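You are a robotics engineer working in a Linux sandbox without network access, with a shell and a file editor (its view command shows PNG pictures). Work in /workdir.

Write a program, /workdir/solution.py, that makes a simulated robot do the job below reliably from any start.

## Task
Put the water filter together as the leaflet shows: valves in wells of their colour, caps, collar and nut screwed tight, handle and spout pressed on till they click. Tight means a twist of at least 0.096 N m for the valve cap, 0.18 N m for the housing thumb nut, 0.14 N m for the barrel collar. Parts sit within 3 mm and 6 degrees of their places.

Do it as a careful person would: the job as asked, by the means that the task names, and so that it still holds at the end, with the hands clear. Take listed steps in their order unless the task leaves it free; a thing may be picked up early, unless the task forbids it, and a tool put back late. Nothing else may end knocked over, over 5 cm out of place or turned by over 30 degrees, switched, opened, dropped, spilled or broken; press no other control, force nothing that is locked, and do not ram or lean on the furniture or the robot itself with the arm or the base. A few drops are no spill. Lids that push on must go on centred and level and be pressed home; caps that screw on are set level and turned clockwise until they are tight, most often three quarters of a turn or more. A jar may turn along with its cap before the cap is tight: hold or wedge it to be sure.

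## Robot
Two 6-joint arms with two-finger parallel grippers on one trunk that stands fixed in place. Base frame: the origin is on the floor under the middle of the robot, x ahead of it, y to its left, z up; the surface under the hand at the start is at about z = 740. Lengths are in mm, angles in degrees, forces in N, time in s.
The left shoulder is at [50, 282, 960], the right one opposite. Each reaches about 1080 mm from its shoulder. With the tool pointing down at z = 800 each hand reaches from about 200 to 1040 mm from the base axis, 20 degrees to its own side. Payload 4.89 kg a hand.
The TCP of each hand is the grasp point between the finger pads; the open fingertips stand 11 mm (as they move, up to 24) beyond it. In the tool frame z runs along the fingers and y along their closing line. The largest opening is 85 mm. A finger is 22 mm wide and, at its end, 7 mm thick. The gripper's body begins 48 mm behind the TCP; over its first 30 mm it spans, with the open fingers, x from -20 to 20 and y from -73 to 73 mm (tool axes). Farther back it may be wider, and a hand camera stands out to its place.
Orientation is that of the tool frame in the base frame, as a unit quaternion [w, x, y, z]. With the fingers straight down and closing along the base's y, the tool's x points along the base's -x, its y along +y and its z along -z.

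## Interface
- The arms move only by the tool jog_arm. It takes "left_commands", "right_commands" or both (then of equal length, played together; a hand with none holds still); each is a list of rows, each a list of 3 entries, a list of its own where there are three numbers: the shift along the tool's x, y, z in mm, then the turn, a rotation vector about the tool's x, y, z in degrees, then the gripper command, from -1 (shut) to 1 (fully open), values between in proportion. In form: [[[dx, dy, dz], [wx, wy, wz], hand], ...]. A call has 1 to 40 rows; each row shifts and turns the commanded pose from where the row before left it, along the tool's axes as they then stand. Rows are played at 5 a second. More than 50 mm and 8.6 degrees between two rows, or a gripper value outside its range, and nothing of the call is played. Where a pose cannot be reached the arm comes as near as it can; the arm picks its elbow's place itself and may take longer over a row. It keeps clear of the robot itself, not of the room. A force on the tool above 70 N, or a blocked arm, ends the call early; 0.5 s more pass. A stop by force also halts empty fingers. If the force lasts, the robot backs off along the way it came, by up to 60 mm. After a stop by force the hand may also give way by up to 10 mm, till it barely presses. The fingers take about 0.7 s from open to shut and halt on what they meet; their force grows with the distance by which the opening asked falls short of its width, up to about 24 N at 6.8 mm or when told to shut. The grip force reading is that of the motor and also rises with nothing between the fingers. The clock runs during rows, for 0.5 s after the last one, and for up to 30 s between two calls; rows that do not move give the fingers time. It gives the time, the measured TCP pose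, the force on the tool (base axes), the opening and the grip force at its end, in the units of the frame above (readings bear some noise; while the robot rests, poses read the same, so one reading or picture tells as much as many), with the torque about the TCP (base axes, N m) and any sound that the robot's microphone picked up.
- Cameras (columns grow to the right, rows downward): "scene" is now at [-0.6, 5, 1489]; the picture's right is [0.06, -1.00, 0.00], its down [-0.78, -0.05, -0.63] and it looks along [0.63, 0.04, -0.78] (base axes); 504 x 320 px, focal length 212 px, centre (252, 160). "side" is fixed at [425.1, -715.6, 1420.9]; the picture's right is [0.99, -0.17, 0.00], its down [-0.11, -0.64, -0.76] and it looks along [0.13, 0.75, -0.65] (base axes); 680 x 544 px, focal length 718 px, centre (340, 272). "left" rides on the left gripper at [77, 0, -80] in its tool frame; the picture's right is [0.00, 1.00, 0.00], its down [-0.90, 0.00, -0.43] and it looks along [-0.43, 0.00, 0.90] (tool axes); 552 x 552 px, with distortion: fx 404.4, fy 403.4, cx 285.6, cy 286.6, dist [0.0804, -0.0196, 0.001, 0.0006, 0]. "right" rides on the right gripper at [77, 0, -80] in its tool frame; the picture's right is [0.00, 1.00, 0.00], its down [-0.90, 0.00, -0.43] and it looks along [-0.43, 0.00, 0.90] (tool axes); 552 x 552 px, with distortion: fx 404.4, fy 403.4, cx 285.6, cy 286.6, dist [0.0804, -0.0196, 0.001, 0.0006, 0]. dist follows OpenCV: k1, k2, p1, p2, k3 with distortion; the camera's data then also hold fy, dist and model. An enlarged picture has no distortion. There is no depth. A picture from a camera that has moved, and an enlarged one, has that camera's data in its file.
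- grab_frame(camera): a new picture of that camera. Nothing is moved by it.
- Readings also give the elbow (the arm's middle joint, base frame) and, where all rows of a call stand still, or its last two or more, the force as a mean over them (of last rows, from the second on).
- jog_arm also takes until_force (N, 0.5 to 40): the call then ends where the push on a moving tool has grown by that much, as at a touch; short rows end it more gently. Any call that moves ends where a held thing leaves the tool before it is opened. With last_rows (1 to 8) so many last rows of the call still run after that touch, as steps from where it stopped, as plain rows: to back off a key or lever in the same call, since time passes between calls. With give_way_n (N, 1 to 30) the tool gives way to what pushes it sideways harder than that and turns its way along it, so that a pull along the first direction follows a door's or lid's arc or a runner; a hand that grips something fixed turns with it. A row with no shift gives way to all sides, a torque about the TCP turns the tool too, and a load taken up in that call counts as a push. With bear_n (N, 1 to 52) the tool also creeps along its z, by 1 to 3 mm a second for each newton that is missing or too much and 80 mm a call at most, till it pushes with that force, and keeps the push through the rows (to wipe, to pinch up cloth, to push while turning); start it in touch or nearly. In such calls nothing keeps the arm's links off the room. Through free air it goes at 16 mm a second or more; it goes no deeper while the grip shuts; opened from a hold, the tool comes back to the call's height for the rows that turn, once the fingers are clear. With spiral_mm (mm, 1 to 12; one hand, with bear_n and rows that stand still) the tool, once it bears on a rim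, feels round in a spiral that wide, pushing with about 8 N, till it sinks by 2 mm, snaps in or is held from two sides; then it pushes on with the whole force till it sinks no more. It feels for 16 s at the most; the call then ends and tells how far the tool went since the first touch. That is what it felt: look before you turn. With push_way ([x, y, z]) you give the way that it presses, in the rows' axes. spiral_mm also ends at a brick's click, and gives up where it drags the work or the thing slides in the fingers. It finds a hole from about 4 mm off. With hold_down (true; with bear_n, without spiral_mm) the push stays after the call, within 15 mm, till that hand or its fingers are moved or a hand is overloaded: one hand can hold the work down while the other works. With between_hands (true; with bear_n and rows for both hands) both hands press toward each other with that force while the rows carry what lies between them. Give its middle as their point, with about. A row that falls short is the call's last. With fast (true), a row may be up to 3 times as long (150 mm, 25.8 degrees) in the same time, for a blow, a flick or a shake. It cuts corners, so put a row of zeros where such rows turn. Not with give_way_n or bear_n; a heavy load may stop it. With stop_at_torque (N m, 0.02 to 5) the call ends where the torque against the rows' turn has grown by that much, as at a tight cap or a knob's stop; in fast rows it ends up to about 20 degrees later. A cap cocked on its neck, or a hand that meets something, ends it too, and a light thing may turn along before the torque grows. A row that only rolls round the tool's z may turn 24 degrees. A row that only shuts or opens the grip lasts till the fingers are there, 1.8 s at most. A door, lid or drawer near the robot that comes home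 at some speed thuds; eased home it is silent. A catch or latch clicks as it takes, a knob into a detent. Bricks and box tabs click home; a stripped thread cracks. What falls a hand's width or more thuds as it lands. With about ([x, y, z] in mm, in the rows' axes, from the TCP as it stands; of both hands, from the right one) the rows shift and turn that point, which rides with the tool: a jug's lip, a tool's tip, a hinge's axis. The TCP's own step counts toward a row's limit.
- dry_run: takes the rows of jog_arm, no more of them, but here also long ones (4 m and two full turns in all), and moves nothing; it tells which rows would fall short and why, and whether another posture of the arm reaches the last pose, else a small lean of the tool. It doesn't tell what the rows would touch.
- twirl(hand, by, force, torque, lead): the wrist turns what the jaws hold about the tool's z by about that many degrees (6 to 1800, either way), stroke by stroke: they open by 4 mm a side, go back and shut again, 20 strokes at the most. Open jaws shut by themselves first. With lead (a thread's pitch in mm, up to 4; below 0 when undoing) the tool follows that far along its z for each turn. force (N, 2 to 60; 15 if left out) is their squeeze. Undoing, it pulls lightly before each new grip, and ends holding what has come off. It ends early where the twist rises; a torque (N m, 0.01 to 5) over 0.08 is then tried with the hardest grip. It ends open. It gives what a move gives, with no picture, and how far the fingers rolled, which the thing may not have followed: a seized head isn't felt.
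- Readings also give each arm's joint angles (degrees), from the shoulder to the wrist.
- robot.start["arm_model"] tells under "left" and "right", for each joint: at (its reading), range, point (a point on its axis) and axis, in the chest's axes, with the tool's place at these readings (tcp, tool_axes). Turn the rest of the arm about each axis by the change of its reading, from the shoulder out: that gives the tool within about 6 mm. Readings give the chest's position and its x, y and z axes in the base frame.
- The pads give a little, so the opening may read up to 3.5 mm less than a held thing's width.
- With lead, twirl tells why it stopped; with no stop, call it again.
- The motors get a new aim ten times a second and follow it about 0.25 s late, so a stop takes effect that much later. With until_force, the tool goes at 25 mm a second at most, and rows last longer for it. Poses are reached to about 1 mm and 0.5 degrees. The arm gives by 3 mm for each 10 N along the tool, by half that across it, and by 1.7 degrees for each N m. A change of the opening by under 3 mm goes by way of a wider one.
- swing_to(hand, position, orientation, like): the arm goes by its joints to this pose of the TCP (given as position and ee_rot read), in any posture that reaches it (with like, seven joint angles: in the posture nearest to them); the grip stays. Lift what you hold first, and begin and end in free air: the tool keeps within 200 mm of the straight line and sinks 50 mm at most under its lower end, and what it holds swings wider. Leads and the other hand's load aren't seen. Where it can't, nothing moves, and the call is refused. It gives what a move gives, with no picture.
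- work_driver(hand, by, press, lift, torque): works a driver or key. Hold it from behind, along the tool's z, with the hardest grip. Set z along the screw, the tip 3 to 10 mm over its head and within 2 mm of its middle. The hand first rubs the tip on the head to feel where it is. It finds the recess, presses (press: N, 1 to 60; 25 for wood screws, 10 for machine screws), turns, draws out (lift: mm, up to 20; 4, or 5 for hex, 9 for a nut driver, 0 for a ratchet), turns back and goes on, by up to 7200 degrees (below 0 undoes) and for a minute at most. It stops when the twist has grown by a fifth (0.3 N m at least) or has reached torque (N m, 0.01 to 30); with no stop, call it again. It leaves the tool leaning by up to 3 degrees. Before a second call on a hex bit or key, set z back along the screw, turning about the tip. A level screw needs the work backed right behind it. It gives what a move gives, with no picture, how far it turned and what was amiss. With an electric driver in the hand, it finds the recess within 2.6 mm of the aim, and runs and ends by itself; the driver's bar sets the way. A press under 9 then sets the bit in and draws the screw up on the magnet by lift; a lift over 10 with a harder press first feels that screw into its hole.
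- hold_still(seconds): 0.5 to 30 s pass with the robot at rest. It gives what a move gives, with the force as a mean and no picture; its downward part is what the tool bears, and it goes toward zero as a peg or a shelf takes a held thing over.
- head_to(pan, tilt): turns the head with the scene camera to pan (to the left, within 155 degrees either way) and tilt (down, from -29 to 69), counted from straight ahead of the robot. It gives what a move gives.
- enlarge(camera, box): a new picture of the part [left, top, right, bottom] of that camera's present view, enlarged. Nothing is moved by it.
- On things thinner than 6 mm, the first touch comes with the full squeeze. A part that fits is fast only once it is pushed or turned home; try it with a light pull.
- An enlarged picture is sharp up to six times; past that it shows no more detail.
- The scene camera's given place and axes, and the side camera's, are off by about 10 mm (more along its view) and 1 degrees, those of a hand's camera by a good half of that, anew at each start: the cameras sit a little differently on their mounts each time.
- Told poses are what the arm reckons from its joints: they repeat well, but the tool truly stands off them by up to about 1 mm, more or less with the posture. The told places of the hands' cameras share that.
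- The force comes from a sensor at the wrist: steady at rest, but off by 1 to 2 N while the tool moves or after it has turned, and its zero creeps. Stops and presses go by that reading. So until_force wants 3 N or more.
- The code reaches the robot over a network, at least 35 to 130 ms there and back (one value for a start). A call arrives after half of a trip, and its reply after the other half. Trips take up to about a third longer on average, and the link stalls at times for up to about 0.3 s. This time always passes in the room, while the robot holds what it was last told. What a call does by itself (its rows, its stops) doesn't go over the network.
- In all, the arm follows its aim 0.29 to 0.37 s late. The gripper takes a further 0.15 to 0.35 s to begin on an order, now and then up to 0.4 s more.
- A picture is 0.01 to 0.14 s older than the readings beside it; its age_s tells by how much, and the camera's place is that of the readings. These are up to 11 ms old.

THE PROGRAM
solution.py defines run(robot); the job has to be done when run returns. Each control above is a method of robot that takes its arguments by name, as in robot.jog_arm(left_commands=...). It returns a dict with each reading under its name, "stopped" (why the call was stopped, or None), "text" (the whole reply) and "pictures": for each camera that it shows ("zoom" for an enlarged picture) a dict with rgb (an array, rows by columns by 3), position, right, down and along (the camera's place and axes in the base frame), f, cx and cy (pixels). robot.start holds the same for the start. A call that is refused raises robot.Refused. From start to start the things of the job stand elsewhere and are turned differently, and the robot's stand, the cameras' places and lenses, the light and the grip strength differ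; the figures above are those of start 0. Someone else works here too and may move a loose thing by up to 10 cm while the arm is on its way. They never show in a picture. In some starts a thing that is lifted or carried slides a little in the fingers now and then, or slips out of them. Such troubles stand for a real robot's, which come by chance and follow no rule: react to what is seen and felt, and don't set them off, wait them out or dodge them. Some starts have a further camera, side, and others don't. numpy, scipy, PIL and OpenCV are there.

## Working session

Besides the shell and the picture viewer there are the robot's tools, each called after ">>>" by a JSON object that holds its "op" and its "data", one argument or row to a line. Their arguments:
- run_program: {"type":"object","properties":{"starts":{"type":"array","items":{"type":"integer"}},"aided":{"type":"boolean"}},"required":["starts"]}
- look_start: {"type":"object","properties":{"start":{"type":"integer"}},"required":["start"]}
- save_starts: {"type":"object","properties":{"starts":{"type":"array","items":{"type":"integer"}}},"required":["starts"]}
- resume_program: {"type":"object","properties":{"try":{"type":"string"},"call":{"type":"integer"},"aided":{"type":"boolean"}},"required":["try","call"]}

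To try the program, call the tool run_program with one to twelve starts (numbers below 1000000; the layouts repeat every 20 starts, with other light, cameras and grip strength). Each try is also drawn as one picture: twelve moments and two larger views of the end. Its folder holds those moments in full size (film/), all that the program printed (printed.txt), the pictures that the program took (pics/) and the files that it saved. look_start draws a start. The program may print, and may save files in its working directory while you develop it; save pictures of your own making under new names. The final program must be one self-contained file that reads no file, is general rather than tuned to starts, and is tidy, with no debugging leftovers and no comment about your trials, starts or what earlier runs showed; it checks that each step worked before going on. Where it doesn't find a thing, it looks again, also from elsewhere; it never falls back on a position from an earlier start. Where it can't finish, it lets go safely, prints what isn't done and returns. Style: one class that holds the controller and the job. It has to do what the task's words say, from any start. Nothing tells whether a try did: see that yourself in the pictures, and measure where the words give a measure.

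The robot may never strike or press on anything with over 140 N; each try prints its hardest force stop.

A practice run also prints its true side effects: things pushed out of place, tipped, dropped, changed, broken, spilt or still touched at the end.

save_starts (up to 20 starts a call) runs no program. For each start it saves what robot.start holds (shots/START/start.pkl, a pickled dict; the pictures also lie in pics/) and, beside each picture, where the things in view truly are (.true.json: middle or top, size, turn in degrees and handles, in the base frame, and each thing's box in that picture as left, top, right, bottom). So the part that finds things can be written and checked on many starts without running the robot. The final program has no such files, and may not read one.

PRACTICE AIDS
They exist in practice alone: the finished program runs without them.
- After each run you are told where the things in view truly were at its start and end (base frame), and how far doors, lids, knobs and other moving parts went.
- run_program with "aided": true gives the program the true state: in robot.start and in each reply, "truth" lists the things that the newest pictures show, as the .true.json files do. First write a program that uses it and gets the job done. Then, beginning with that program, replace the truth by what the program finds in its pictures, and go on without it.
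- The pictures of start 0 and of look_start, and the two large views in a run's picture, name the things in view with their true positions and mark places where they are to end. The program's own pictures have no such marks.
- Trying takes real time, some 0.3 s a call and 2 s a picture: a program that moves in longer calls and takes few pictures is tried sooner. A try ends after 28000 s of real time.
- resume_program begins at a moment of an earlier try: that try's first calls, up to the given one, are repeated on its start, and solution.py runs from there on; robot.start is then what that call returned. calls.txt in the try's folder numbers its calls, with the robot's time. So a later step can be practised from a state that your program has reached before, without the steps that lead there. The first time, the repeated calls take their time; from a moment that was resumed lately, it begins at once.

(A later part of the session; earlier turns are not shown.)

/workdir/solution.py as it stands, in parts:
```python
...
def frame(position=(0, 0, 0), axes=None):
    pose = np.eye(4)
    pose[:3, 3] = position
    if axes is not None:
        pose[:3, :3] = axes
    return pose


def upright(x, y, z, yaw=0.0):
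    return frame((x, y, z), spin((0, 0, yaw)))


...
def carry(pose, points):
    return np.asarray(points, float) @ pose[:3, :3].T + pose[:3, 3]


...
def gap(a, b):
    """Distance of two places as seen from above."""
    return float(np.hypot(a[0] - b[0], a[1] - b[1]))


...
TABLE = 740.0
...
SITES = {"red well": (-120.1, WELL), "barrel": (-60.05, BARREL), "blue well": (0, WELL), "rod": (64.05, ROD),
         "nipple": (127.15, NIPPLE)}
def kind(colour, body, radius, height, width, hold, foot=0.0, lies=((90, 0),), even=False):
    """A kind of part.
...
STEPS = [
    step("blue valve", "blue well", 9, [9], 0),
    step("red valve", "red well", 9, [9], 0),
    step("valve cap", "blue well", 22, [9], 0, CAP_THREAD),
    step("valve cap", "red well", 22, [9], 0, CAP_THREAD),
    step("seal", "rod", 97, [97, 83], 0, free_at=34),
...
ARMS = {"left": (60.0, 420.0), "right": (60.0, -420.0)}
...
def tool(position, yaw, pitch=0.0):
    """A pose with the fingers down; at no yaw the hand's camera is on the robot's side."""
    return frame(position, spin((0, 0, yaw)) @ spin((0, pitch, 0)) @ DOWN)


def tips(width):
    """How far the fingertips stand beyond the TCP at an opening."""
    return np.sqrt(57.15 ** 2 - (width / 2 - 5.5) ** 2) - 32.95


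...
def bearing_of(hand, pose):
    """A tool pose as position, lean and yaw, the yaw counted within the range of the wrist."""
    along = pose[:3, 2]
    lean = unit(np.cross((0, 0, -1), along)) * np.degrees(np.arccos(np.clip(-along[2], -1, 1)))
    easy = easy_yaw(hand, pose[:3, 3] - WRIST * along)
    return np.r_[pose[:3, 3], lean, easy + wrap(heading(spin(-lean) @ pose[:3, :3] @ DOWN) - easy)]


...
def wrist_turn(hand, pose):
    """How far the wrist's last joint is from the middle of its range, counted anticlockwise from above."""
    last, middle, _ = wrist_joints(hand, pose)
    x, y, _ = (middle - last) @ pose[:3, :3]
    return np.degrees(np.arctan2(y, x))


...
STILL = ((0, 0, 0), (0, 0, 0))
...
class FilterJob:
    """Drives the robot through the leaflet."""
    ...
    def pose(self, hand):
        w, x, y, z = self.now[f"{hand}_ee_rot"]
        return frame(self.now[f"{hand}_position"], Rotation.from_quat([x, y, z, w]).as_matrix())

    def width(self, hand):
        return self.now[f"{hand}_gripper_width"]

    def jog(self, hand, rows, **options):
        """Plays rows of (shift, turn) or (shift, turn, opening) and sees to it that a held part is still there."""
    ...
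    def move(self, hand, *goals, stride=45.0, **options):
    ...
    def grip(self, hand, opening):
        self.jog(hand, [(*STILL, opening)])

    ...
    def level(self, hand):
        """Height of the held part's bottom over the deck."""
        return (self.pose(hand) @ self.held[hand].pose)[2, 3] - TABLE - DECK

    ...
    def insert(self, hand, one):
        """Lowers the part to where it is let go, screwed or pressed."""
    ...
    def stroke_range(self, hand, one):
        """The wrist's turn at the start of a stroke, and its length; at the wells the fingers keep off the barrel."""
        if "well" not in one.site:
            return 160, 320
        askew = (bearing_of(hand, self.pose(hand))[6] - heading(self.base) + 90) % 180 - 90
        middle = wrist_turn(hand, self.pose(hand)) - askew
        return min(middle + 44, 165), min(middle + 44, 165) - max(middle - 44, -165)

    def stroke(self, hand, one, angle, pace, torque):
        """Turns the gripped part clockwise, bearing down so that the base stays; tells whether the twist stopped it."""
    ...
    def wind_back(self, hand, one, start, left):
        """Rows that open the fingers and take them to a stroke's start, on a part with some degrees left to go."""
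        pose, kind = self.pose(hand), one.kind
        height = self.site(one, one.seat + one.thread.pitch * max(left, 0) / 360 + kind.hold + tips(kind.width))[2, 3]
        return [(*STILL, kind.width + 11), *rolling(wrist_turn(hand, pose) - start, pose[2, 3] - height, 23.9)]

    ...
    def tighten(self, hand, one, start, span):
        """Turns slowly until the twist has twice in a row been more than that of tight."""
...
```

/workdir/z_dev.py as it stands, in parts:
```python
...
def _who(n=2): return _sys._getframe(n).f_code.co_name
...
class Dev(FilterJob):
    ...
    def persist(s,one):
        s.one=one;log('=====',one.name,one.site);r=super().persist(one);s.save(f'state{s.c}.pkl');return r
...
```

```bash
cd /workdir && sed 's/run <module> //; s/ base .-90.0.//' runs/021_start215/printed.txt
```

```text
tighten run j6 -159.8 T 0.0 Fz 0.1 w 41.7 z 879.2 nut [-149.0] hous [-27.0] 
tighten run j6 -159.8 T 0.01 Fz 0.2 w 30.0 z 879.3 nut [-149.0] hous [-27.0] 
stroke tighten j6 -85.0 T 0.12 Fz 0.3 w 29.7 z 878.9 nut [139.0] hous [-29.0] 
tighten run j6 -152.5 T 0.0 Fz -0.2 w 40.9 z 878.8 nut [139.0] hous [-29.0] 
tighten run j6 -152.5 T 0.01 Fz 0.3 w 30.0 z 878.9 nut [139.0] hous [-29.0] 
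stroke tighten j6 -148.1 T -0.22 Fz 0.5 w 30.0 z 878.9 nut [134.0] hous [-29.0] !
tighten run j6 -146.2 T -0.01 Fz 0.2 w 40.9 z 878.8 nut [134.0] hous [-29.0] 
tighten run j6 -146.2 T -0.01 Fz 0.5 w 30.0 z 878.9 nut [134.0] hous [-29.0] 
stroke tighten j6 -143.2 T -0.23 Fz 0.3 w 30.0 z 878.9 nut [131.0] hous [-30.0] !
stroke nip_up j6 -140.3 T 0.21 Fz 0.2 w 30.0 z 878.9 nut [129.0] hous [-30.0] 
stroke nip_up j6 -138.3 T 0.15 Fz -0.1 w 30.0 z 878.8 nut [127.0] hous [-30.0] 
stroke nip_up j6 -136.3 T 0.16 Fz -0.1 w 30.0 z 878.7 nut [127.0] hous [-31.0] 
stroke nip_up j6 -134.3 T 0.16 Fz -0.2 w 30.0 z 878.7 nut [126.0] hous [-31.0] 
--- on
j6 -131.5 T 0.12 Fz 0.0 w 29.7 z 878.7 nut [125.0] hous [-32.0] 
j6 -129.1 T 0.1 Fz 0.5 w 29.7 z 878.6 nut [125.0] hous [-32.0] 
j6 -126.5 T 0.01 Fz 0.5 w 29.7 z 878.6 nut [125.0] hous [-32.0] 
j6 -124.0 T 0.08 Fz 0.7 w 29.1 z 878.6 nut [125.0] hous [-32.0] 
j6 -121.6 T 0.18 Fz 0.4 w 28.8 z 878.6 nut [125.0] hous [-32.0] 
j6 -119.3 T 0.16 Fz 0.0 w 28.8 z 878.6 nut [123.0] hous [-33.0] 
j6 -116.5 T 0.14 Fz 0.5 w 28.8 z 878.6 nut [120.0] hous [-33.0] 
j6 -114.2 T 0.18 Fz -0.1 w 28.8 z 878.6 nut [118.0] hous [-34.0] 
j6 -111.8 T 0.2 Fz 1.1 w 29.1 z 878.6 nut [116.0] hous [-34.0] 
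j6 -109.3 T 0.19 Fz 0.2 w 29.1 z 878.6 nut [114.0] hous [-35.0] 
j6 -106.6 T 0.24 Fz 0.5 w 29.1 z 878.6 nut [112.0] hous [-35.0] 
j6 -104.4 T 0.24 Fz 0.4 w 29.1 z 878.6 nut [110.0] hous [-36.0] 
j6 -101.7 T 0.22 Fz 0.2 w 29.1 z 878.6 nut [107.0] hous [-37.0] 
j6 -99.5 T 0.26 Fz 0.5 w 29.1 z 878.6 nut [105.0] hous [-37.0] 
j6 -96.8 T 0.28 Fz 0.2 w 29.1 z 878.6 nut [103.0] hous [-38.0] 
j6 -94.4 T 0.3 Fz 0.4 w 29.1 z 878.4 nut [101.0] hous [-39.0] 
--- deeper
j6 -159.6 T -0.05 Fz 1.3 w 29.1 z 875.6 nut [101.0] hous [-39.0] 
j6 -157.4 T 0.17 Fz 0.0 w 28.8 z 875.6 nut [101.0] hous [-39.0] 
j6 -155.1 T 0.27 Fz 0.5 w 29.1 z 875.5 nut [100.0] hous [-39.0] 
j6 -152.5 T 0.36 Fz 0.0 w 29.1 z 875.5 nut [99.0] hous [-40.0] 
j6 -150.3 T 0.4 Fz -0.2 w 29.1 z 875.5 nut [98.0] hous [-40.0] 
j6 -147.6 T 0.21 Fz 0.9 w 29.7 z 875.4 nut [97.0] hous [-41.0] 
j6 -145.3 T 0.36 Fz 0.0 w 29.7 z 875.4 nut [96.0] hous [-41.0] 
j6 -142.4 T 0.28 Fz -0.2 w 29.7 z 875.4 nut [96.0] hous [-42.0] 
j6 -139.8 T 0.21 Fz 0.1 w 30.0 z 875.4 nut [95.0] hous [-42.0] 
j6 -137.5 T 0.25 Fz -0.1 w 30.0 z 875.4 nut [95.0] hous [-43.0] 
j6 -134.9 T 0.17 Fz -0.1 w 30.0 z 875.5 nut [94.0] hous [-43.0] 
j6 -132.4 T 0.16 Fz -0.1 w 30.0 z 875.5 nut [94.0] hous [-43.0] 
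j6 -130.0 T 0.18 Fz -0.3 w 29.7 z 875.6 nut [94.0] hous [-43.0] 
j6 -127.2 T 0.09 Fz 0.1 w 29.7 z 875.7 nut [94.0] hous [-43.0] 
j6 -124.4 T -0.07 Fz 0.0 w 29.1 z 875.8 nut [94.0] hous [-43.0] 
j6 -122.4 T 0.12 Fz -0.1 w 29.1 z 875.9 nut [94.0] hous [-43.0] 
j6 -120.0 T 0.27 Fz 0.2 w 28.8 z 875.9 nut [94.0] hous [-43.0] 
--- back
j6 -121.6 T -0.11 Fz 0.4 w 28.8 z 876.0 nut [94.0] hous [-43.0] 
j6 -124.1 T -0.33 Fz 0.5 w 29.1 z 875.8 nut [95.0] hous [-42.0] 
j6 -126.5 T -0.27 Fz -0.2 w 29.1 z 875.8 nut [97.0] hous [-41.0] 
j6 -129.1 T -0.27 Fz 0.1 w 29.1 z 875.9 nut [100.0] hous [-41.0] 
j6 -131.5 T -0.21 Fz 0.0 w 29.1 z 875.9 nut [102.0] hous [-40.0] 
j6 -134.4 T -0.13 Fz -0.2 w 29.1 z 876.0 nut [105.0] hous [-39.0] 
j6 -136.6 T -0.12 Fz -0.2 w 29.1 z 876.0 nut [107.0] hous [-39.0] 
j6 -139.3 T -0.21 Fz -0.3 w 29.1 z 876.0 nut [109.0] hous [-38.0] 
j6 -141.7 T -0.19 Fz 0.0 w 29.1 z 876.1 nut [112.0] hous [-38.0] 
j6 -144.1 T -0.15 Fz 0.0 w 29.1 z 876.1 nut [114.0] hous [-37.0] 
j6 -146.9 T -0.16 Fz 1.6 w 29.1 z 876.2 nut [117.0] hous [-37.0] 
j6 -149.3 T -0.11 Fz 0.6 w 29.1 z 876.1 nut [120.0] hous [-36.0] 
j6 -151.9 T -0.1 Fz -0.1 w 29.1 z 876.1 nut [122.0] hous [-36.0] 
j6 -154.3 T -0.09 Fz 0.3 w 29.1 z 876.1 nut [125.0] hous [-35.0] 
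j6 -156.7 T -0.13 Fz 0.2 w 29.1 z 876.1 nut [127.0] hous [-35.0] 
j6 -159.3 T -0.11 Fz 0.0 w 29.1 z 876.1 nut [130.0] hous [-34.0] 
--- forth
j6 -157.3 T 0.12 Fz 0.3 w 29.1 z 876.1 nut [129.0] hous [-34.0] 
j6 -154.8 T 0.09 Fz 0.0 w 28.8 z 876.0 nut [128.0] hous [-35.0] 
j6 -152.5 T 0.15 Fz 0.0 w 28.8 z 876.0 nut [126.0] hous [-35.0] 
j6 -149.9 T 0.21 Fz 0.0 w 28.8 z 876.0 nut [124.0] hous [-36.0] 
j6 -147.5 T 0.17 Fz -0.6 w 28.8 z 876.0 nut [121.0] hous [-36.0] 
j6 -145.0 T 0.16 Fz -0.4 w 28.8 z 876.0 nut [119.0] hous [-37.0] 
j6 -142.4 T 0.23 Fz -0.1 w 28.8 z 876.0 nut [117.0] hous [-37.0] 
j6 -140.1 T 0.21 Fz 0.5 w 29.1 z 875.9 nut [115.0] hous [-38.0] 
j6 -137.6 T 0.25 Fz 0.1 w 29.1 z 875.9 nut [112.0] hous [-38.0] 
j6 -134.9 T 0.23 Fz 0.9 w 29.1 z 875.9 nut [110.0] hous [-39.0] 
j6 -132.7 T 0.24 Fz 1.7 w 29.1 z 875.9 nut [108.0] hous [-40.0] 
j6 -130.0 T 0.28 Fz 0.2 w 29.1 z 875.9 nut [106.0] hous [-40.0] 
j6 -127.6 T 0.32 Fz -0.1 w 29.1 z 875.9 nut [104.0] hous [-41.0] 
j6 -125.0 T 0.27 Fz 1.3 w 29.1 z 875.9 nut [102.0] hous [-42.0] 
j6 -122.7 T 0.35 Fz 0.1 w 29.1 z 875.9 nut [100.0] hous [-42.0] 
j6 -120.1 T 0.29 Fz 0.7 w 29.1 z 875.9 nut [98.0] hous [-43.0] 
j6 -117.5 T 0.32 Fz 1.4 w 29.7 z 875.9 nut [97.0] hous [-44.0] 
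j6 -114.9 T 0.31 Fz 0.8 w 29.7 z 875.8 nut [96.0] hous [-44.0] 
j6 -112.8 T 0.27 Fz 0.1 w 29.7 z 875.9 nut [95.0] hous [-45.0] 
j6 -110.1 T 0.27 Fz 1.7 w 30.0 z 875.9 nut [95.0] hous [-45.0] 
j6 -107.7 T 0.24 Fz 1.0 w 30.0 z 875.9 nut [94.0] hous [-45.0] 
j6 -104.9 T 0.21 Fz 1.4 w 30.0 z 875.8 nut [94.0] hous [-46.0] 
j6 -102.7 T 0.19 Fz 1.1 w 30.0 z 875.8 nut [93.0] hous [-46.0] 
j6 -99.7 T 0.16 Fz 0.2 w 29.7 z 875.8 nut [93.0] hous [-46.0] 
```

```bash
cd /workdir && grep -E "=====|tighten<screw" runs/019_start215/log.txt | grep -A1 "=====" | grep tighten | cut -c1-120; cat > z_nut.py <<'E'

class Nut(FilterJob):
    def call(s,name,**k):
        r=super().call(name,**k)
        h=s.h
        t=s.robot.grab_frame(camera=h).get('truth') or []
        g=lambda n:[x['yaw'] for x in t if n in x['name'] and (n=='base' or gap(x['centre'],r[h+'_position'])<10)]
        print(_who(3),_who(4),'j6',r[h+'_joint angles'][-1],'T',r[h+'_ft_torque'][2],'F',r[h+'_force'],'w',r[h+'_gripper_width'],'z',r[h+'_position'][2],'part',g(s.one.name),'base',g('base'),'!' if r['stopped'] else '',s.sounds,file=open('p.txt','a'))
        return r
def run(robot):
    robot.start['pictures']={x:robot.grab_frame(camera=x)['pictures'][x] for x in ARMS};s=Nut(robot)
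    s.h=h=min(ARMS,key=lambda h:s.pose(h)[2,3]);p=s.pose(h)
    s.one=one=STEPS[11] if s.width(h)>40 else STEPS[2] if p[2,3]<820 else STEPS[9]
    s.base=upright(p[0,3],p[1,3],TABLE,-90)@frame((-SITES[one.site][0],0,0));s.opening[h]=0
    start,span=s.stroke_range(h,one)
    s.tighten(h,one,start,span)
    for sg,n in((1,5),(-1,16),(1,16)):
        print('---',sg,file=open('p.txt','a'))
        for i in range(n): s.jog(h,[((0,0,0),(0,0,sg*2.5)),STILL,STILL,STILL])
E
cat src/*.py z_dev.py z_nut.py > solution.py
```

```text
#118 247.4 l tighten<screw 7 [-0.48  0.59 60.4 ]  F [0.4, 0.2, 0.3] T [-0.02, 0.07, 0.0] w 42.3 0.1 j6 162.1 
#166 357.4 l tighten<screw 7 [-119.95    0.42   60.2 ]  F [0.3, 0.4, 0.1] T [-0.06, 0.06, -0.01] w 42.0 0.2 j6 -27.0 
#342 716.8 r tighten<screw 12 [ 63.81   0.24 139.  ]  F [0.4, -0.2, -0.2] T [0.03, 0.05, 0.0] w 41.7 0.1 j6 -159.7 
#403 847.5 l tighten<screw 7 [-60.    -0.15 114.1 ]  F [0.0, -0.5, -0.1] T [0.07, -0.02, 0.0] w 59.9 0.0 j6 159.7 
```

>>> {"op": "resume_program", "data": {
  "try": "019_start215",
  "call": 165,
  "aided": true
}}

```text
start 215: the program ran to its end; ended at 431 s after 90 calls; force stops 0; side effects: pump cap1 is still touched; picture: runs/022_start215/film.png
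truly, at the start (base frame, mm): filter base middle [607.0, -25.0, 801.0], turned -90.0 degrees; red valve middle [414.0, 83.0, 751.0], turned 125.0 degrees; blue valve middle [490.0, -54.0, 751.0], turned 56.0 degrees; seal middle [466.0, -111.0, 760.0], turned -88.0 degrees; seal middle [469.0, -181.0, 760.0], turned -88.0 degrees; carbon core middle [598.0, 165.0, 775.0], turned -33.0 degrees; ceramic element middle [700.0, -100.0, 775.0], turned -96.0 degrees; filter housing middle [552.0, -250.0, 782.0], turned -76.0 degrees; piston middle [667.0, 218.0, 806.0], turned -73.0 degrees; valve cap middle [703.0, 67.0, 753.0], turned 129.0 degrees; valve cap middle [467.0, 227.0, 753.0], turned -151.0 degrees; housing thumb nut middle [659.0, -236.0, 747.0], turned 100.0 degrees; barrel collar middle [490.0, 162.0, 748.0], turned -171.0 degrees; pump handle middle [485.0, 82.0, 756.0], turned -179.0 degrees; spout middle [415.0, -294.0, 771.0], turned -7.0 degrees; piston stand middle [667.0, 218.0, 752.0], turned -73.0 degrees
truly, at the end (base frame, mm): filter base middle [607.0, -25.0, 801.0], turned -90.0 degrees; red valve middle [608.0, 88.0, 777.0], turned 104.0 degrees; blue valve middle [606.0, -32.0, 777.0], turned 96.0 degrees; seal middle [466.0, -111.0, 760.0], turned -88.0 degrees; seal middle [469.0, -181.0, 760.0], turned -88.0 degrees; carbon core middle [598.0, 165.0, 775.0], turned -33.0 degrees; ceramic element middle [700.0, -100.0, 775.0], turned -96.0 degrees; filter housing middle [552.0, -250.0, 782.0], turned -76.0 degrees; piston middle [667.0, 218.0, 806.0], turned -73.0 degrees; valve cap middle [607.0, 88.0, 780.0], turned 98.0 degrees; valve cap middle [607.0, -32.0, 780.0], turned 19.0 degrees; housing thumb nut middle [659.0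, -236.0, 747.0], turned 100.0 degrees; barrel collar middle [490.0, 162.0, 748.0], turned -171.0 degrees; pump handle middle [485.0, 82.0, 756.0], turned -179.0 degrees; spout middle [415.0, -294.0, 771.0], turned -7.0 degrees; piston stand middle [667.0, 218.0, 752.0], turned -73.0 degrees
```

>>> {"op": "resume_program", "data": {
  "try": "019_start215",
  "call": 402,
  "aided": true
}}

```text
start 215: the program ran to its end; ended at 922 s after 90 calls; force stops 0; side effects: pump gland is still touched; picture: runs/023_start215/film.png
truly, at the start (base frame, mm): filter base middle [607.0, -25.0, 801.0], turned -90.0 degrees; red valve middle [414.0, 83.0, 751.0], turned 125.0 degrees; blue valve middle [490.0, -54.0, 751.0], turned 56.0 degrees; seal middle [466.0, -111.0, 760.0], turned -88.0 degrees; seal middle [469.0, -181.0, 760.0], turned -88.0 degrees; carbon core middle [598.0, 165.0, 775.0], turned -33.0 degrees; ceramic element middle [700.0, -100.0, 775.0], turned -96.0 degrees; filter housing middle [552.0, -250.0, 782.0], turned -76.0 degrees; piston middle [667.0, 218.0, 806.0], turned -73.0 degrees; valve cap middle [703.0, 67.0, 753.0], turned 129.0 degrees; valve cap middle [467.0, 227.0, 753.0], turned -151.0 degrees; housing thumb nut middle [659.0, -236.0, 747.0], turned 100.0 degrees; barrel collar middle [490.0, 162.0, 748.0], turned -171.0 degrees; pump handle middle [485.0, 82.0, 756.0], turned -179.0 degrees; spout middle [415.0, -294.0, 771.0], turned -7.0 degrees; piston stand middle [667.0, 218.0, 752.0], turned -73.0 degrees
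truly, at the end (base frame, mm): filter base middle [607.0, -25.0, 801.0], turned -90.0 degrees; filter housing middle [606.0, -97.0, 808.0], turned -30.0 degrees; piston middle [607.0, 28.0, 822.0], turned -14.0 degrees; valve cap middle [607.0, 88.0, 780.0], turned 98.0 degrees; valve cap middle [606.0, -32.0, 780.0], turned 19.0 degrees; housing thumb nut middle [606.0, -96.0, 857.0], turned 130.0 degrees; barrel collar middle [607.0, 28.0, 840.0], turned -72.0 degrees; pump handle middle [485.0, 82.0, 756.0], turned -179.0 degrees; spout middle [415.0, -294.0, 771.0], turned -7.0 degrees; spout block middle [475.0, 0.0, 751.0], turned -90.0 degrees; piston stand middle [667.0, 218.0, 752.0], turned -73.0 degrees; seal rest middle [468.0, -146.0, 753.0], turned -88.0 degrees; leaflet middle [926.0, 32.0, 873.0], turned -90.0 degrees
```

```bash
cd /workdir && for r in 022 023; do sed 's/run <module> //; s/ \[\]$//; s/F \[.*\] w/w/' runs/${r}_start215/p.txt; done
```

```text
tighten run j6 -26.9 T -0.02 w 42.0 z 800.2 part [138.0] base [-90.0] 
tighten run j6 -26.9 T 0.01 w 30.5 z 800.3 part [139.0] base [-90.0] 
stroke tighten j6 -58.0 T -0.14 w 30.5 z 800.2 part [107.0] base [-90.0] !
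tighten run j6 -33.4 T 0.03 w 42.3 z 800.1 part [108.0] base [-90.0] 
tighten run j6 -33.4 T 0.0 w 30.5 z 800.3 part [108.0] base [-90.0] 
stroke tighten j6 -45.6 T -0.19 w 30.0 z 800.2 part [100.0] base [-90.0] !
stroke nip_up j6 -48.6 T 0.45 w 30.0 z 800.1 part [98.0] base [-90.0] 
--- 1
j6 -50.7 T 0.6 w 30.0 z 800.1 part [98.0] base [-90.0] 
j6 -53.2 T 0.62 w 30.0 z 800.1 part [98.0] base [-90.0] 
j6 -55.9 T 0.59 w 30.5 z 800.1 part [98.0] base [-90.0] 
j6 -58.4 T 0.52 w 30.5 z 800.1 part [98.0] base [-90.0] 
j6 -60.9 T 0.49 w 30.5 z 800.0 part [98.0] base [-90.0] 
--- -1
j6 -59.7 T -0.17 w 30.5 z 800.0 part [99.0] base [-90.0] 
j6 -57.2 T -0.15 w 30.5 z 800.1 part [102.0] base [-90.0] 
j6 -54.7 T -0.17 w 30.5 z 800.1 part [104.0] base [-90.0] 
j6 -52.2 T -0.15 w 30.5 z 800.1 part [107.0] base [-90.0] 
j6 -49.6 T -0.12 w 30.5 z 800.1 part [109.0] base [-90.0] 
j6 -47.0 T -0.12 w 30.5 z 800.1 part [112.0] base [-90.0] 
j6 -44.6 T -0.09 w 30.5 z 800.1 part [114.0] base [-90.0] 
j6 -42.0 T -0.1 w 30.5 z 800.1 part [117.0] base [-90.0] 
j6 -39.5 T -0.06 w 30.5 z 800.2 part [119.0] base [-90.0] 
j6 -37.1 T -0.06 w 30.5 z 800.2 part [122.0] base [-90.0] 
j6 -34.4 T -0.05 w 30.5 z 800.2 part [125.0] base [-90.0] 
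j6 -32.2 T -0.01 w 30.5 z 800.2 part [127.0] base [-90.0] 
j6 -29.5 T -0.02 w 30.5 z 800.2 part [129.0] base [-90.0] 
j6 -26.9 T 0.01 w 30.5 z 800.2 part [132.0] base [-90.0] 
j6 -24.7 T -0.01 w 30.5 z 800.2 part [134.0] base [-90.0] 
j6 -22.0 T -0.02 w 30.5 z 800.3 part [137.0] base [-90.0] 
--- 1
j6 -24.2 T 0.02 w 30.5 z 800.2 part [135.0] base [-90.0] 
j6 -26.9 T 0.01 w 30.5 z 800.2 part [132.0] base [-90.0] 
j6 -29.1 T 0.0 w 30.5 z 800.2 part [130.0] base [-90.0] 
j6 -31.8 T 0.02 w 30.5 z 800.2 part [127.0] base [-90.0] 
j6 -34.3 T 0.02 w 30.5 z 800.2 part [125.0] base [-90.0] 
j6 -36.8 T 0.05 w 30.5 z 800.2 part [122.0] base [-90.0] 
j6 -39.1 T 0.06 w 30.5 z 800.2 part [120.0] base [-90.0] 
j6 -41.6 T 0.07 w 30.5 z 800.1 part [117.0] base [-90.0] 
j6 -44.2 T 0.1 w 30.5 z 800.1 part [115.0] base [-90.0] 
j6 -46.6 T 0.11 w 30.5 z 800.1 part [112.0] base [-90.0] 
j6 -49.1 T 0.15 w 30.5 z 800.1 part [110.0] base [-90.0] 
j6 -51.4 T 0.15 w 30.5 z 800.1 part [107.0] base [-90.0] 
j6 -54.1 T 0.17 w 30.5 z 800.1 part [105.0] base [-90.0] 
j6 -56.3 T 0.18 w 30.5 z 800.1 part [103.0] base [-90.0] 
j6 -58.9 T 0.18 w 30.5 z 800.0 part [100.0] base [-90.0] 
j6 -60.9 T 0.37 w 30.5 z 800.0 part [98.0] base [-90.0] 
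tighten run j6 159.9 T 0.01 w 59.9 z 854.2 part [-32.0] base [-90.0] 
tighten run j6 159.9 T -0.01 w 47.9 z 854.3 part [-32.0] base [-90.0] 
stroke tighten j6 125.3 T -0.08 w 47.9 z 854.2 part [-67.0] base [-90.0] !
tighten run j6 153.2 T 0.02 w 60.5 z 855.0 part [-67.0] base [-90.0] 
tighten run j6 153.2 T 0.0 w 48.7 z 855.3 part [-67.0] base [-90.0] 
stroke tighten j6 147.1 T -0.14 w 48.4 z 855.2 part [-72.0] base [-90.0] !
stroke nip_up j6 144.6 T 0.63 w 48.4 z 855.1 part [-72.0] base [-90.0] 
--- 1
j6 142.6 T 0.96 w 47.9 z 855.1 part [-72.0] base [-90.0] 
j6 140.4 T 1.15 w 48.4 z 855.0 part [-72.0] base [-90.0] 
j6 137.8 T 1.03 w 48.7 z 855.0 part [-72.0] base [-90.0] 
j6 135.0 T 0.76 w 48.7 z 855.0 part [-72.0] base [-90.0] 
j6 132.1 T 0.69 w 48.7 z 854.9 part [-72.0] base [-90.0] 
--- -1
j6 133.1 T -0.24 w 48.7 z 854.9 part [-71.0] base [-90.0] 
j6 135.4 T -0.22 w 48.7 z 854.9 part [-69.0] base [-90.0] 
j6 138.2 T -0.26 w 48.7 z 855.0 part [-66.0] base [-90.0] 
j6 140.5 T -0.21 w 48.7 z 855.0 part [-64.0] base [-90.0] 
j6 143.1 T -0.17 w 48.7 z 855.0 part [-61.0] base [-90.0] 
j6 145.7 T -0.15 w 48.7 z 855.0 part [-59.0] base [-90.0] 
j6 148.1 T -0.12 w 48.7 z 855.0 part [-56.0] base [-90.0] 
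j6 150.7 T -0.12 w 48.7 z 855.0 part [-54.0] base [-90.0] 
j6 153.2 T -0.07 w 48.7 z 855.0 part [-51.0] base [-90.0] 
j6 155.6 T -0.07 w 48.7 z 855.1 part [-49.0] base [-90.0] 
j6 158.2 T -0.04 w 48.7 z 855.1 part [-46.0] base [-90.0] 
j6 160.8 T -0.02 w 48.7 z 855.3 part [-44.0] base [-90.0] 
j6 163.5 T -0.03 w 48.7 z 855.3 part [-41.0] base [-90.0] 
j6 166.0 T -0.02 w 48.7 z 855.3 part [-39.0] base [-90.0] 
j6 168.5 T -0.02 w 48.7 z 855.3 part [-36.0] base [-90.0] 
j6 171.0 T -0.01 w 48.7 z 855.3 part [-34.0] base [-90.0] 
--- 1
j6 168.8 T 0.02 w 48.7 z 855.3 part [-36.0] base [-90.0] 
j6 166.1 T 0.05 w 48.7 z 855.3 part [-38.0] base [-90.0] 
j6 163.6 T 0.03 w 48.7 z 855.3 part [-41.0] base [-90.0] 
j6 160.9 T 0.04 w 48.7 z 855.3 part [-44.0] base [-90.0] 
j6 158.8 T 0.07 w 48.7 z 855.3 part [-46.0] base [-90.0] 
j6 156.1 T 0.07 w 48.7 z 855.3 part [-48.0] base [-90.0] 
j6 153.7 T 0.12 w 48.7 z 855.2 part [-51.0] base [-90.0] 
j6 151.2 T 0.13 w 48.7 z 855.2 part [-53.0] base [-90.0] 
j6 148.9 T 0.15 w 48.7 z 855.2 part [-56.0] base [-90.0] 
j6 146.5 T 0.17 w 48.7 z 855.2 part [-58.0] base [-90.0] 
j6 143.9 T 0.19 w 48.7 z 855.2 part [-61.0] base [-90.0] 
j6 141.4 T 0.22 w 48.7 z 855.2 part [-63.0] base [-90.0] 
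j6 139.2 T 0.25 w 48.7 z 855.2 part [-65.0] base [-90.0] 
j6 136.4 T 0.23 w 48.7 z 855.1 part [-68.0] base [-90.0] 
j6 134.2 T 0.24 w 48.7 z 855.1 part [-70.0] base [-90.0] 
j6 132.0 T 0.54 w 48.7 z 855.1 part [-72.0] base [-90.0] 
```

```bash
cd /workdir && for f in runs/01[59]_*/log.txt; do grep -h "stroke<nip_up\|stroke<tighten" $f | grep -E "13[89]\.[0-9 ] +\]" | tail -1 | sed 's/.* w \([0-9.]*\) \([0-9.]*\).*/\2/'; done | sort -n | tr '\n' ' '; cat > z_nut.py <<'E'

def P(*a,**k): print(*a,file=open('p.txt','a'),**k)
def run(robot):
    robot.start['pictures']={x:robot.grab_frame(camera=x)['pictures'][x] for x in ARMS};s=FilterJob(robot)
    s.h=h=min(ARMS,key=lambda h:s.pose(h)[2,3]);p=s.pose(h)
    one=STEPS[9]
    def yaw(): return [x['yaw'] for x in robot.grab_frame(camera=h)['truth'] if x['name'] in (one.name,'filter base','filter housing')]
    s.base=upright(p[0,3],p[1,3],TABLE,-90)@frame((-SITES[one.site][0],0,0));s.opening[h]=41
    P('capture',yaw())
    left=2160;start,span=150,300
    while left>50:
        s.jog(h,s.wind_back(h,one,start,left)+[(*STILL,0)]);a=yaw()
        s.stroke(h,one,min(span,left-40),23.9,.6);left-=start-wrist_turn(h,s.pose(h));P(round(left),a,yaw())
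    for depth in (0,0,0,2,2,3.7,3.7,0,2,3.7):
        s.jog(h,s.wind_back(h,one,start,0)+[((0,0,depth),(0,0,0)),(*STILL,0)]);a=yaw();T=[]
        for i in range(15):
            T.append(s.jog(h,[((0,0,0),(0,0,3)),STILL,STILL],stop_at_torque=1.0)[h+'_ft_torque'][2])
        P(depth,a,yaw(),T,s.now[h+'_force'])
E
cat src/*.py z_dev.py z_nut.py > solution.py
```

```text
20.0 22.2 23.2 23.7 25.7 26.6 27.7 28.7 28.9 29.8 32.8 32.9 33.1 37.9 39.2 39.7 41.4 41.4 43.3 43.4 
```

>>> {"op": "resume_program", "data": {
  "try": "019_start215",
  "call": 327,
  "aided": true
}}

```text
start 215: the program crashed; ended at 877 s after 162 calls; force stops 0; side effects: pump nut is still touched; picture: runs/024_start215/film.png
truly, at the start (base frame, mm): filter base middle [607.0, -25.0, 801.0], turned -90.0 degrees; red valve middle [414.0, 83.0, 751.0], turned 125.0 degrees; blue valve middle [490.0, -54.0, 751.0], turned 56.0 degrees; seal middle [466.0, -111.0, 760.0], turned -88.0 degrees; seal middle [469.0, -181.0, 760.0], turned -88.0 degrees; carbon core middle [598.0, 165.0, 775.0], turned -33.0 degrees; ceramic element middle [700.0, -100.0, 775.0], turned -96.0 degrees; filter housing middle [552.0, -250.0, 782.0], turned -76.0 degrees; piston middle [667.0, 218.0, 806.0], turned -73.0 degrees; valve cap middle [703.0, 67.0, 753.0], turned 129.0 degrees; valve cap middle [467.0, 227.0, 753.0], turned -151.0 degrees; housing thumb nut middle [659.0, -236.0, 747.0], turned 100.0 degrees; barrel collar middle [490.0, 162.0, 748.0], turned -171.0 degrees; pump handle middle [485.0, 82.0, 756.0], turned -179.0 degrees; spout middle [415.0, -294.0, 771.0], turned -7.0 degrees; piston stand middle [667.0, 218.0, 752.0], turned -73.0 degrees
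truly, at the end (base frame, mm): filter base middle [606.0, -25.0, 801.0], turned -91.0 degrees; seal middle [606.0, -96.0, 768.0], turned -101.0 degrees; seal middle [606.0, -96.0, 843.0], turned -76.0 degrees; ceramic element middle [606.0, -96.0, 806.0], turned -72.0 degrees; filter housing middle [606.0, -97.0, 808.0], turned -54.0 degrees; piston middle [667.0, 218.0, 806.0], turned -73.0 degrees; valve cap middle [608.0, 87.0, 780.0], turned 98.0 degrees; valve cap middle [606.0, -32.0, 780.0], turned 19.0 degrees; housing thumb nut middle [606.0, -96.0, 857.0], turned 77.0 degrees; barrel collar middle [490.0, 162.0, 748.0], turned -171.0 degrees; pump handle middle [485.0, 82.0, 756.0], turned -179.0 degrees; spout middle [415.0, -294.0, 771.0], turned -7.0 degrees; seal rest middle [468.0, -146.0, 753.0], turned -88.0 degrees; spout block middle [475.0, 0.0, 751.0], turned -90.0 degrees; leaflet middle [926.0, 32.0, 873.0], turned -90.0 degrees; piston stand middle [667.0, 218.0, 752.0], turned -73.0 degrees
Traceback (most recent call last):
  File "solution.py", line 921, in call
    reply = getattr(self.robot, name)(**arguments)
Refused: row 2 steps farther than a row can; nothing moved

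The above exception was the direct cause of the following exception:

Traceback (most recent call last):
  File "solution.py", line 1681, in run
    s.jog(h,s.wind_back(h,one,start,0)+[((0,0,depth),(0,0,0)),(*STILL,0)]);a=yaw();T=[]
    ~~~~~^^^^^^^^^^^^^^^^^^^^^^^^^^^^^^^^^^^^^^^^^^^^^^^^^^^^^^^^^^^^^^^^^
  File "solution.py", line 942, in jog
    reply = self.call("jog_arm", **{f"{hand}_commands": commands[first:first + 40]}, **options)
  File "solution.py", line 923, in call
    raise Mishap(f"{name} was refused: {refusal}") from refusal
<run_path>.Mishap: jog_arm was refused: row 2 steps farther than a row can; nothing moved
```

```bash
cd /workdir && cat runs/024_start215/p.txt
```

```text
capture [-90.0, -27.0, 169.0]
1860 [-90.0, -27.0, 169.0] [-90.0, -27.0, -131.0]
1560 [-90.0, -27.0, -131.0] [-90.0, -27.0, -71.0]
1260 [-90.0, -27.0, -71.0] [-90.0, -27.0, -11.0]
960 [-90.0, -27.0, -11.0] [-90.0, -27.0, 49.0]
660 [-90.0, -27.0, 49.0] [-90.0, -27.0, 109.0]
360 [-90.0, -27.0, 109.0] [-90.0, -27.0, 170.0]
60 [-90.0, -27.0, 170.0] [-90.0, -27.0, -130.0]
40 [-90.0, -27.0, -130.0] [-90.0, -27.0, -150.0]
0 [-90.0, -27.0, -150.0] [-90.0, -29.0, 167.0] [0.02, 0.03, 0.02, 0.07, 0.04, 0.07, 0.07, 0.05, 0.07, 0.07, 0.06, 0.05, 0.08, 0.11, 0.09] [0.5, -0.5, -0.1]
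0 [-90.0, -29.0, 167.0] [-90.0, -34.0, 122.0] [0.07, 0.09, 0.11, 0.08, 0.11, 0.13, 0.09, 0.11, 0.13, 0.12, 0.16, 0.15, 0.15, 0.19, 0.18] [-0.1, -0.1, -0.1]
0 [-90.0, -34.0, 122.0] [-90.0, -42.0, 95.0] [0.16, 0.26, 0.21, 0.3, 0.25, 0.3, 0.35, 0.37, 0.36, 0.36, 0.39, 0.35, 0.29, 0.3, 0.26] [1.0, 0.4, 0.0]
2 [-90.0, -42.0, 94.0] [-90.0, -46.0, 88.0] [0.41, 0.42, 0.33, 0.32, 0.32, 0.21, 0.19, 0.17, 0.1, 0.11, 0.25, 0.37, 0.45, 0.36, 0.31] [0.8, 0.3, 0.4]
2 [-90.0, -46.0, 88.0] [-90.0, -50.0, 83.0] [0.07, 0.29, 0.4, 0.39, 0.51, 0.33, 0.29, 0.3, 0.22, 0.16, 0.11, 0.04, 0.22, 0.43, 0.44] [1.7, 0.9, 0.2]
3.7 [-90.0, -50.0, 83.0] [-90.0, -52.0, 80.0] [0.08, -0.09, 0.2, 0.33, 0.38, 0.41, 0.45, 0.3, 0.32, 0.19, 0.17, 0.13, -0.03, 0.22, 0.38] [0.1, -0.2, 0.0]
3.7 [-90.0, -52.0, 79.0] [-91.0, -54.0, 77.0] [0.12, 0.08, -0.09, 0.09, 0.31, 0.4, 0.46, 0.42, 0.29, 0.26, 0.26, 0.19, 0.11, 0.03, 0.23] [-1.0, -0.2, -0.1]
```

```bash
cd /workdir && ls runs | cut -c1-3 | uniq -c | tr '\n' ' '; ls runs | grep -E "^00[6-9]|^010"; cat mech.py | head -120; wc runs/00[6-9]*/printed.txt runs/010*/printed.txt
```

```text
      1 002       1 003       1 004       1 005       1 006       6 007       4 008       4 009       3 010       4 011       1 012       4 013       8 014       8 015       8 017       6 018      12 019       1 020       1 021       1 022       1 023       1 024 006_start5
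007_start0
007_start11
007_start19
007_start3
007_start7
007_start8
008_start0
008_start1
008_start2
008_start3
009_start0
009_start1
009_start3
009_start4
010_start0
010_start1
010_start4
import pickle
SHOULDER={'left':(60,420),'right':(60,-420)}
DOWN=np.diag([-1.,1,-1])
def tips(w): return -32.95+np.sqrt(57.15**2-(w/2-5.5)**2)
def tool(p,yaw,pitch=0): return frame(p,spin((0,0,yaw))@spin((0,pitch,0))@DOWN)
class J:
    def __init__(s,robot):
        s.robot=robot;s.now=dict(robot.start);s.opening={h:85. for h in SHOULDER}
        s.mount={h:inverse(s.pose(h))@make_view(robot.start['pictures'][h]).told for h in SHOULDER}
        s.n=0
    def call(s,name,**k):
        r=getattr(s.robot,name)(**k);s.now.update(r);return r
    def pose(s,h):
        w,x,y,z=s.now[h+'_ee_rot'];return frame(s.now[h+'_position'],Rotation.from_quat([x,y,z,w]).as_matrix())
    def jog(s,h,steps,**k):
        g=float(np.clip(s.opening[h]/42.5-1,-1,1))
        rows=[[[float(v) for v in a],[float(v) for v in b],g] for a,b in steps]
        for i in range(0,len(rows),40):
            r=s.call('jog_arm',**{h+'_commands':rows[i:i+40]},**k)
            if r['stopped']: break
        return r
    def move(s,h,goal,speed=36,**k):
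        A=s.pose(h);d=goal[:3,3]-A[:3,3];rv=np.degrees(Rotation.from_matrix(A[:3,:3].T@goal[:3,:3]).as_rotvec())
        n=int(max(np.linalg.norm(d)/speed,np.linalg.norm(rv)/8.3))+2
        w=np.ones(n);w[[0,-1]]=.5;w/=w.sum();R=A[:3,:3];st=[]
        for a in w: st.append((R.T@d*a,rv*a));R=R@spin(rv*a)
        r=s.jog(h,st+[((0,0,0),(0,0,0))]*2,**k)
        if r['stopped']: print('MOVE',r['stopped'])
    def grip(s,h,w): s.opening[h]=w;return s.jog(h,[((0,0,0),(0,0,0))]*2)
    def see(s,h,P=None,name=''):
        if P is None: pic=s.call('grab_frame',camera=h)['pictures'][h]
        else:
            p=s.robot.start['pictures'][h];uv=project(Bag(f=p['f'],centre=np.array([p['cx'],p['cy']])),carry(inverse(s.pose(h)@s.mount[h]),P))
            lo,hi=uv.min(0),uv.max(0);w=int(min(max(max(hi-lo),100),550));lo=np.clip((lo+hi)/2-w/2,0,551-w).astype(int)
            pic=s.call('enlarge',camera=h,box=[int(lo[0]),int(lo[1]),int(lo[0]+w),int(lo[1]+w)])['pictures']['zoom']
        v=make_view(pic);v.tool=s.pose(h);v.pose=v.tool@s.mount[h]
        pickle.dump(dict(pic,tool=v.tool,pose=v.pose,width=s.now[h+'_gripper_width'],truth=s.now.get('truth')),open(f'{s.n:03}_{name}.pkl','wb'));s.n+=1
        return v
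    def say(s,h,t,r):
        extra=[l for l in r['text'].split('\n') if not l.startswith(('left','right','chest','head','time','truth'))]
        print('   ',t,r['time_s'],carry(inverse(s.base),r[h+'_position']),r[h+'_force'],r[h+'_ft_torque'],r[h+'_gripper_width'],r[h+'_grip_force'],'j6',r[h+'_joint angles'][-1],extra)
def cube(P,r): return np.array(P)+r*np.array([[a,b,c] for a in(-1,1) for b in(-1,1) for c in(-1,1)])
def run(robot):
    np.set_printoptions(precision=2,suppress=True,linewidth=200)
    s=J(robot);T={}
    for t in robot.start['truth']: T.setdefault(t['name'],[]).append(t)
    t=T['filter base'][0];B=upright(*t['centre'][:2],740,t['yaw'])@frame((6.5,0,0));byaw=t['yaw']
    park=lambda h:s.move(h,tool((400,SHOULDER[h][1]*1.15,1090),0))
    for h in SHOULDER: park(h)
    bases={}
    for h in SHOULDER:
        V=[];hd=-25 if h=='left' else 25
        for yaw,pitch,z in [(0,20,1050),(80,0,930),(0,0,930),(-80,0,930),(-80,0,1050)]:
            s.move(h,tool((B[0,3],B[1,3],z),hd+yaw,pitch));V.append(s.see(h,name='cal'))
        fn=lambda v:lambda q:inverse(v.pose@frame(q[:3],spin(q[3:6])))@upright(*q[6:])
        r=fit([(v,BASE,fn(v)) for v in V],[0]*6+[B[0,3],B[1,3],740,byaw],[5,5,5,.6,.6,.6,3,3,.03,2],(16,12,8,6,4,3,2.5))
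        print(h,r.x,r.match);s.mount[h]=s.mount[h]@frame(r.x[:3],spin(r.x[3:6]));bases[h]=upright(*r.x[6:]);byaw=r.x[9]
        park(h)
    D=DECK
    CORE=[(10.95,D+5),(10.95,D+74.3)]+ROD[1:]
    steps=[('blue valve','blue well',D+10,D),('red valve','red well',D+10,D),('valve cap','blue well',D+22,D),('valve cap','red well',D+22,D),
      ('seal','rod',D+97.3,D+34),('carbon core','rod',D+97.3,D+5),('ceramic element','rod',D+97.3,D+5),('seal','rod',D+97.3,D+75),('filter housing','rod',D+97.3,D),
      ('housing thumb nut','rod',D+97.3,D+84),('piston','barrel',D+75,D),('barrel collar','barrel',D+114,D+62),('pump handle','barrel',D+114,D+95),('spout','nipple',D+18,D+4)]
    last=None
    for name,site,entry,seat in steps:
        t=T[name].pop();K=KINDS[name];P=np.array([*t['centre'][:2],740+K.foot]);py=t['yaw']
        if name=='spout': P-=13.3*spin((0,0,py))[:,0]
        goal=carry(B,(SITES[site][0],0,0))
        h=min(SHOULDER,key=lambda h:max(gap(P,SHOULDER[h]),gap(goal,SHOULDER[h])))
        if last and last!=h: park(last)
        last=h;s.base=bases[h];goal=carry(s.base,(SITES[site][0],0,0))
        yaw=0
        if name=='seal': yaw=90 if h=='right' else -90
        if name=='spout': yaw=wrap(py+180)
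        s.opening[h]=85
        s.move(h,tool((P[0],P[1],960),yaw));s.move(h,tool(P+(0,0,K.height+70),yaw))
        v=s.see(h,cube(P+(0,0,K.height/2),max(K.radius,K.height/2)),name+'_pick')
        r=fit([(v,K.shape,lambda q:inverse(v.pose)@upright(*q))],[*P,py],[3,3,.02,3],(16,10,6,4,3))
        r2=fit([(v,K.shape,lambda q:inverse(v.pose)@upright(*q))],r.x,[3,3,3,3],(4,3))
        print(name,h,'pick',r.x-[*P,py],round(r.match,2),'free',r2.x-r.x,round(r2.match,2));P=r.x[:3];py=r.x[3]
        s.opening[h]=K.width+16
        s.move(h,tool(P+(0,0,K.height+30),yaw));s.move(h,tool(P+(0,0,K.hold+tips(K.width)),yaw),until_force=8)
        s.say(h,'grip',s.grip(h,0))
        held=inverse(s.pose(h))@upright(*P,py)
        s.move(h,frame((0,0,25))@s.pose(h),8);A=s.pose(h);A[2,3]=740+165+held[2,3];s.move(h,A)
        yaw=wrap(byaw+(40 if site=='red well' else 140))
        if site in('rod','barrel'): yaw=wrap(byaw+140)
        if name=='spout': yaw=wrap(byaw+180)
        def at(z,off=0):
            G=tool((0,0,0),yaw);G[:3,3]=goal+(0,0,z)-G[:3,:3]@(held[:3,3]+(off,0,0));return G
        s.move(h,at(165));s.move(h,at(entry+22,K.radius*.8))
        v=s.see(h,np.vstack([cube(goal+(0,0,entry-8),18),carry(s.pose(h)@held,cube((0,0,K.height/2),np.array([K.radius,K.radius,K.height/2])))]),name+'_held')
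        fh=lambda q:frame(q[:3])@frame((0,0,15))@frame(axes=spin((q[3],q[4],0)))@frame((0,0,-15))@held
        r=fit([(v,K.shape,lambda q:inverse(s.mount[h])@fh(q))],[0]*5,[1,1,.02,.05,.05],(14,10,6,4,3))
        r2=fit([(v,K.shape,lambda q:inverse(s.mount[h])@fh(q))],r.x,[1,1,2,2,2],(6,4,3))
        print('    held',held[:3,3],r.x,round(r.match,2),'free',r2.x,round(r2.match,2))
        held=fh(r.x)
        prof=SITES[site][1]
        if name in('barrel collar','pump handle'): prof=prof[:-1]+[(6,D+73.4),(6,D+110.8),(4.45,D+112.2),(0,D+112.2)]
        if site=='rod' and seat>D+40 or name in('filter housing','ceramic element'): prof=[(3.95,D+84)]+prof[1:]
        S=shape((0,prof))
        r=fit([(v,S,lambda q:inverse(v.pose)@frame(q))],goal,[2,2,.02],(14,10,6,4,3))
        r2=fit([(v,S,lambda q:inverse(v.pose)@frame(q))],r.x,[2,2,2],(4,3))
        print('    goal',r.x-goal,round(r.match,2),'free',r2.x-goal,round(r2.match,2))
        goal=r.x
        s.move(h,at(entry+12));s.move(h,at(entry+3),5)
        print('    miss',s.pose(h)[:3,3]-at(entry+3)[:3,3])
        bottom=lambda:round((s.pose(h)@held)[2,3]-740-D,1)
        r=s.jog(h,[((0,0,1),(0,0,0))]*int(entry+3-seat+(0 if seat==D+34 else 4)),until_force=4)
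        s.say(h,f'down {bottom()}',r)
        if name in('valve cap','housing thumb nut','barrel collar'):
            for i in range(4):
                r=s.call('twirl',hand=h,by=900 if i else 60,force=15,torque={'valve cap':.15,'housing thumb nut':.26,'barrel collar':.21}[name],lead=2)
                s.say(h,f'twirl {bottom()}',r)
                if r['stopped']: break
        if name in('pump handle','spout'):
            for f in (10,20,30,40):
                r=s.jog(h,[((0,0,0),(0,0,0))]*8,bear_n=f);s.say(h,f'press {f} {bottom()}',r)
                if 'click' in r['text']: break
        s.say(h,'open',s.grip(h,K.width+12))
  151  2661 15204 runs/006_start5/printed.txt
    1     2     8 runs/007_start0/printed.txt
    1     2     8 runs/007_start11/printed.txt
    1     2     8 runs/007_start19/printed.txt
    1     2     8 runs/007_start3/printed.txt
    1     2     8 runs/007_start7/printed.txt
    1     2     8 runs/007_start8/printed.txt
    1     3    15 runs/008_start0/printed.txt
   15    55   604 runs/008_start1/printed.txt
    4    18    88 runs/008_start2/printed.txt
    6    39   178 runs/008_start3/printed.txt
   19    73   914 runs/009_start0/printed.txt
   19    73   914 runs/009_start1/printed.txt
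   19    73   914 runs/009_start3/printed.txt
   19    73   914 runs/009_start4/printed.txt
   11    48   364 runs/010_start0/printed.txt
    1     3    13 runs/010_start1/printed.txt
    7    73   415 runs/010_start4/printed.txt
  278  3204 20585 total
```

```bash
cd /workdir && for f in runs/01[59]_*/log.txt; do echo -n "${f:14:3}:"; grep -h "stroke<nip_up\|stroke<tighten" $f | grep -E "13[89]\.[0-9 ] +\]" | tail -1 | sed 's/.* w \([0-9.]*\) \([0-9.]*\).*/\2/'; done | tr '\n' ' '; grep -E "twirl|nut" runs/006_start5/printed.txt | cut -c1-330 | sed -n '/nut/,+5p'; cat > z_nut2.py <<'E'

def P(*a,**k): print(*a,file=open('p.txt','a'),**k)
NUT=STEPS[9];STEPS.insert(0,STEPS.pop(9))
class Nut(Dev):
  def work(s): s.persist(NUT)
  def inspect(s,*a): pass
  def screw(s,h,one,left):
    robot=s.robot
    def yaw(): return [(x['yaw'],x['foot_top_z'][0]) for x in robot.grab_frame(camera=h)['truth'] if x['name'] in (one.name,'filter base')]
    middle = carry(s.pose(h) @ s.held[h].pose, (0, 0, one.kind.hold + tips(one.kind.width)))
    P('held',yaw(),s.level(h))
    s.held[h] = None
    s.grip(h, one.kind.width + 11)
    s.move(h, tool(middle, bearing_of(h, s.pose(h))[6]))
    P('capture',yaw())
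    left=2160;start,span=150,300
    while left>50:
        s.jog(h,s.wind_back(h,one,start,left)+[(*STILL,0)]);a=yaw()
        s.stroke(h,one,min(span,left-40),23.9,.6);left-=start-wrist_turn(h,s.pose(h));P(round(left),a,yaw())
    for k in range(12):
        s.jog(h,s.wind_back(h,one,start,0)+[(*STILL,0)]);a=yaw();T=[]
        for i in range(15):
            T.append(s.jog(h,[((0,0,0),(0,0,4)),STILL,STILL],stop_at_torque=1.0)[h+'_ft_torque'][2])
        P(a,yaw(),T,s.now[h+'_force'])
        s.hi=getattr(s,'hi',0)+(max(T)>.2)
        if s.hi==3: break
JOB=Nut
E
cat src/*.py z_dev.py z_nut2.py > solution.py
```

```text
200:32.9 201:27.7 202:41.4 203:23.7 204:23.2 205:33.1 210:32.8 219:20.0 206:39.2 207:25.7 208:37.9 209:22.2 211:41.4 212:29.8 213:39.7 214:43.4 215:43.3 216:28.9 217:26.6 218:28.7 housing thumb nut left pick [-0.06  0.1  -0.    0.02] 0.42 free [ 0.28  0.05 -0.52 -0.  ] 0.51
    twirl 93.1 525.8 [ 63.53  -0.01 146.12] [0.0, 0.0, 1.6] [0.02, 0.05, 0.02] 43.9 0.2 j6 28.3 ['fingers rolled: 60.0', 'strokes: 1']
    twirl 90.3 581.4 [ 63.04  -1.79 143.32] [2.8, 0.2, 6.0] [0.07, 0.53, 0.08] 43.9 0.0 j6 -151.4 ['fingers rolled: 900.0', 'strokes: 6']
    twirl 88.6 647.2 [ 63.96  -1.44 141.62] [2.6, 0.3, 5.9] [0.05, 0.52, 0.09] 43.9 0.2 j6 -150.6 ['fingers rolled: 900.0', 'strokes: 6']
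    twirl 87.8 685.8 [ 63.28  -1.1  140.82] [2.6, 0.0, 4.6] [0.08, 0.49, 0.05] 43.9 0.0 j6 -59.9 ['fingers rolled: 296.0', 'strokes: 4', 'stopped: the twist at the wrist rose to the torque asked for']
    truth housing thumb nut [ 63.53  -2.02 117.02] -21.0 0 [850.0, 865.0]
```

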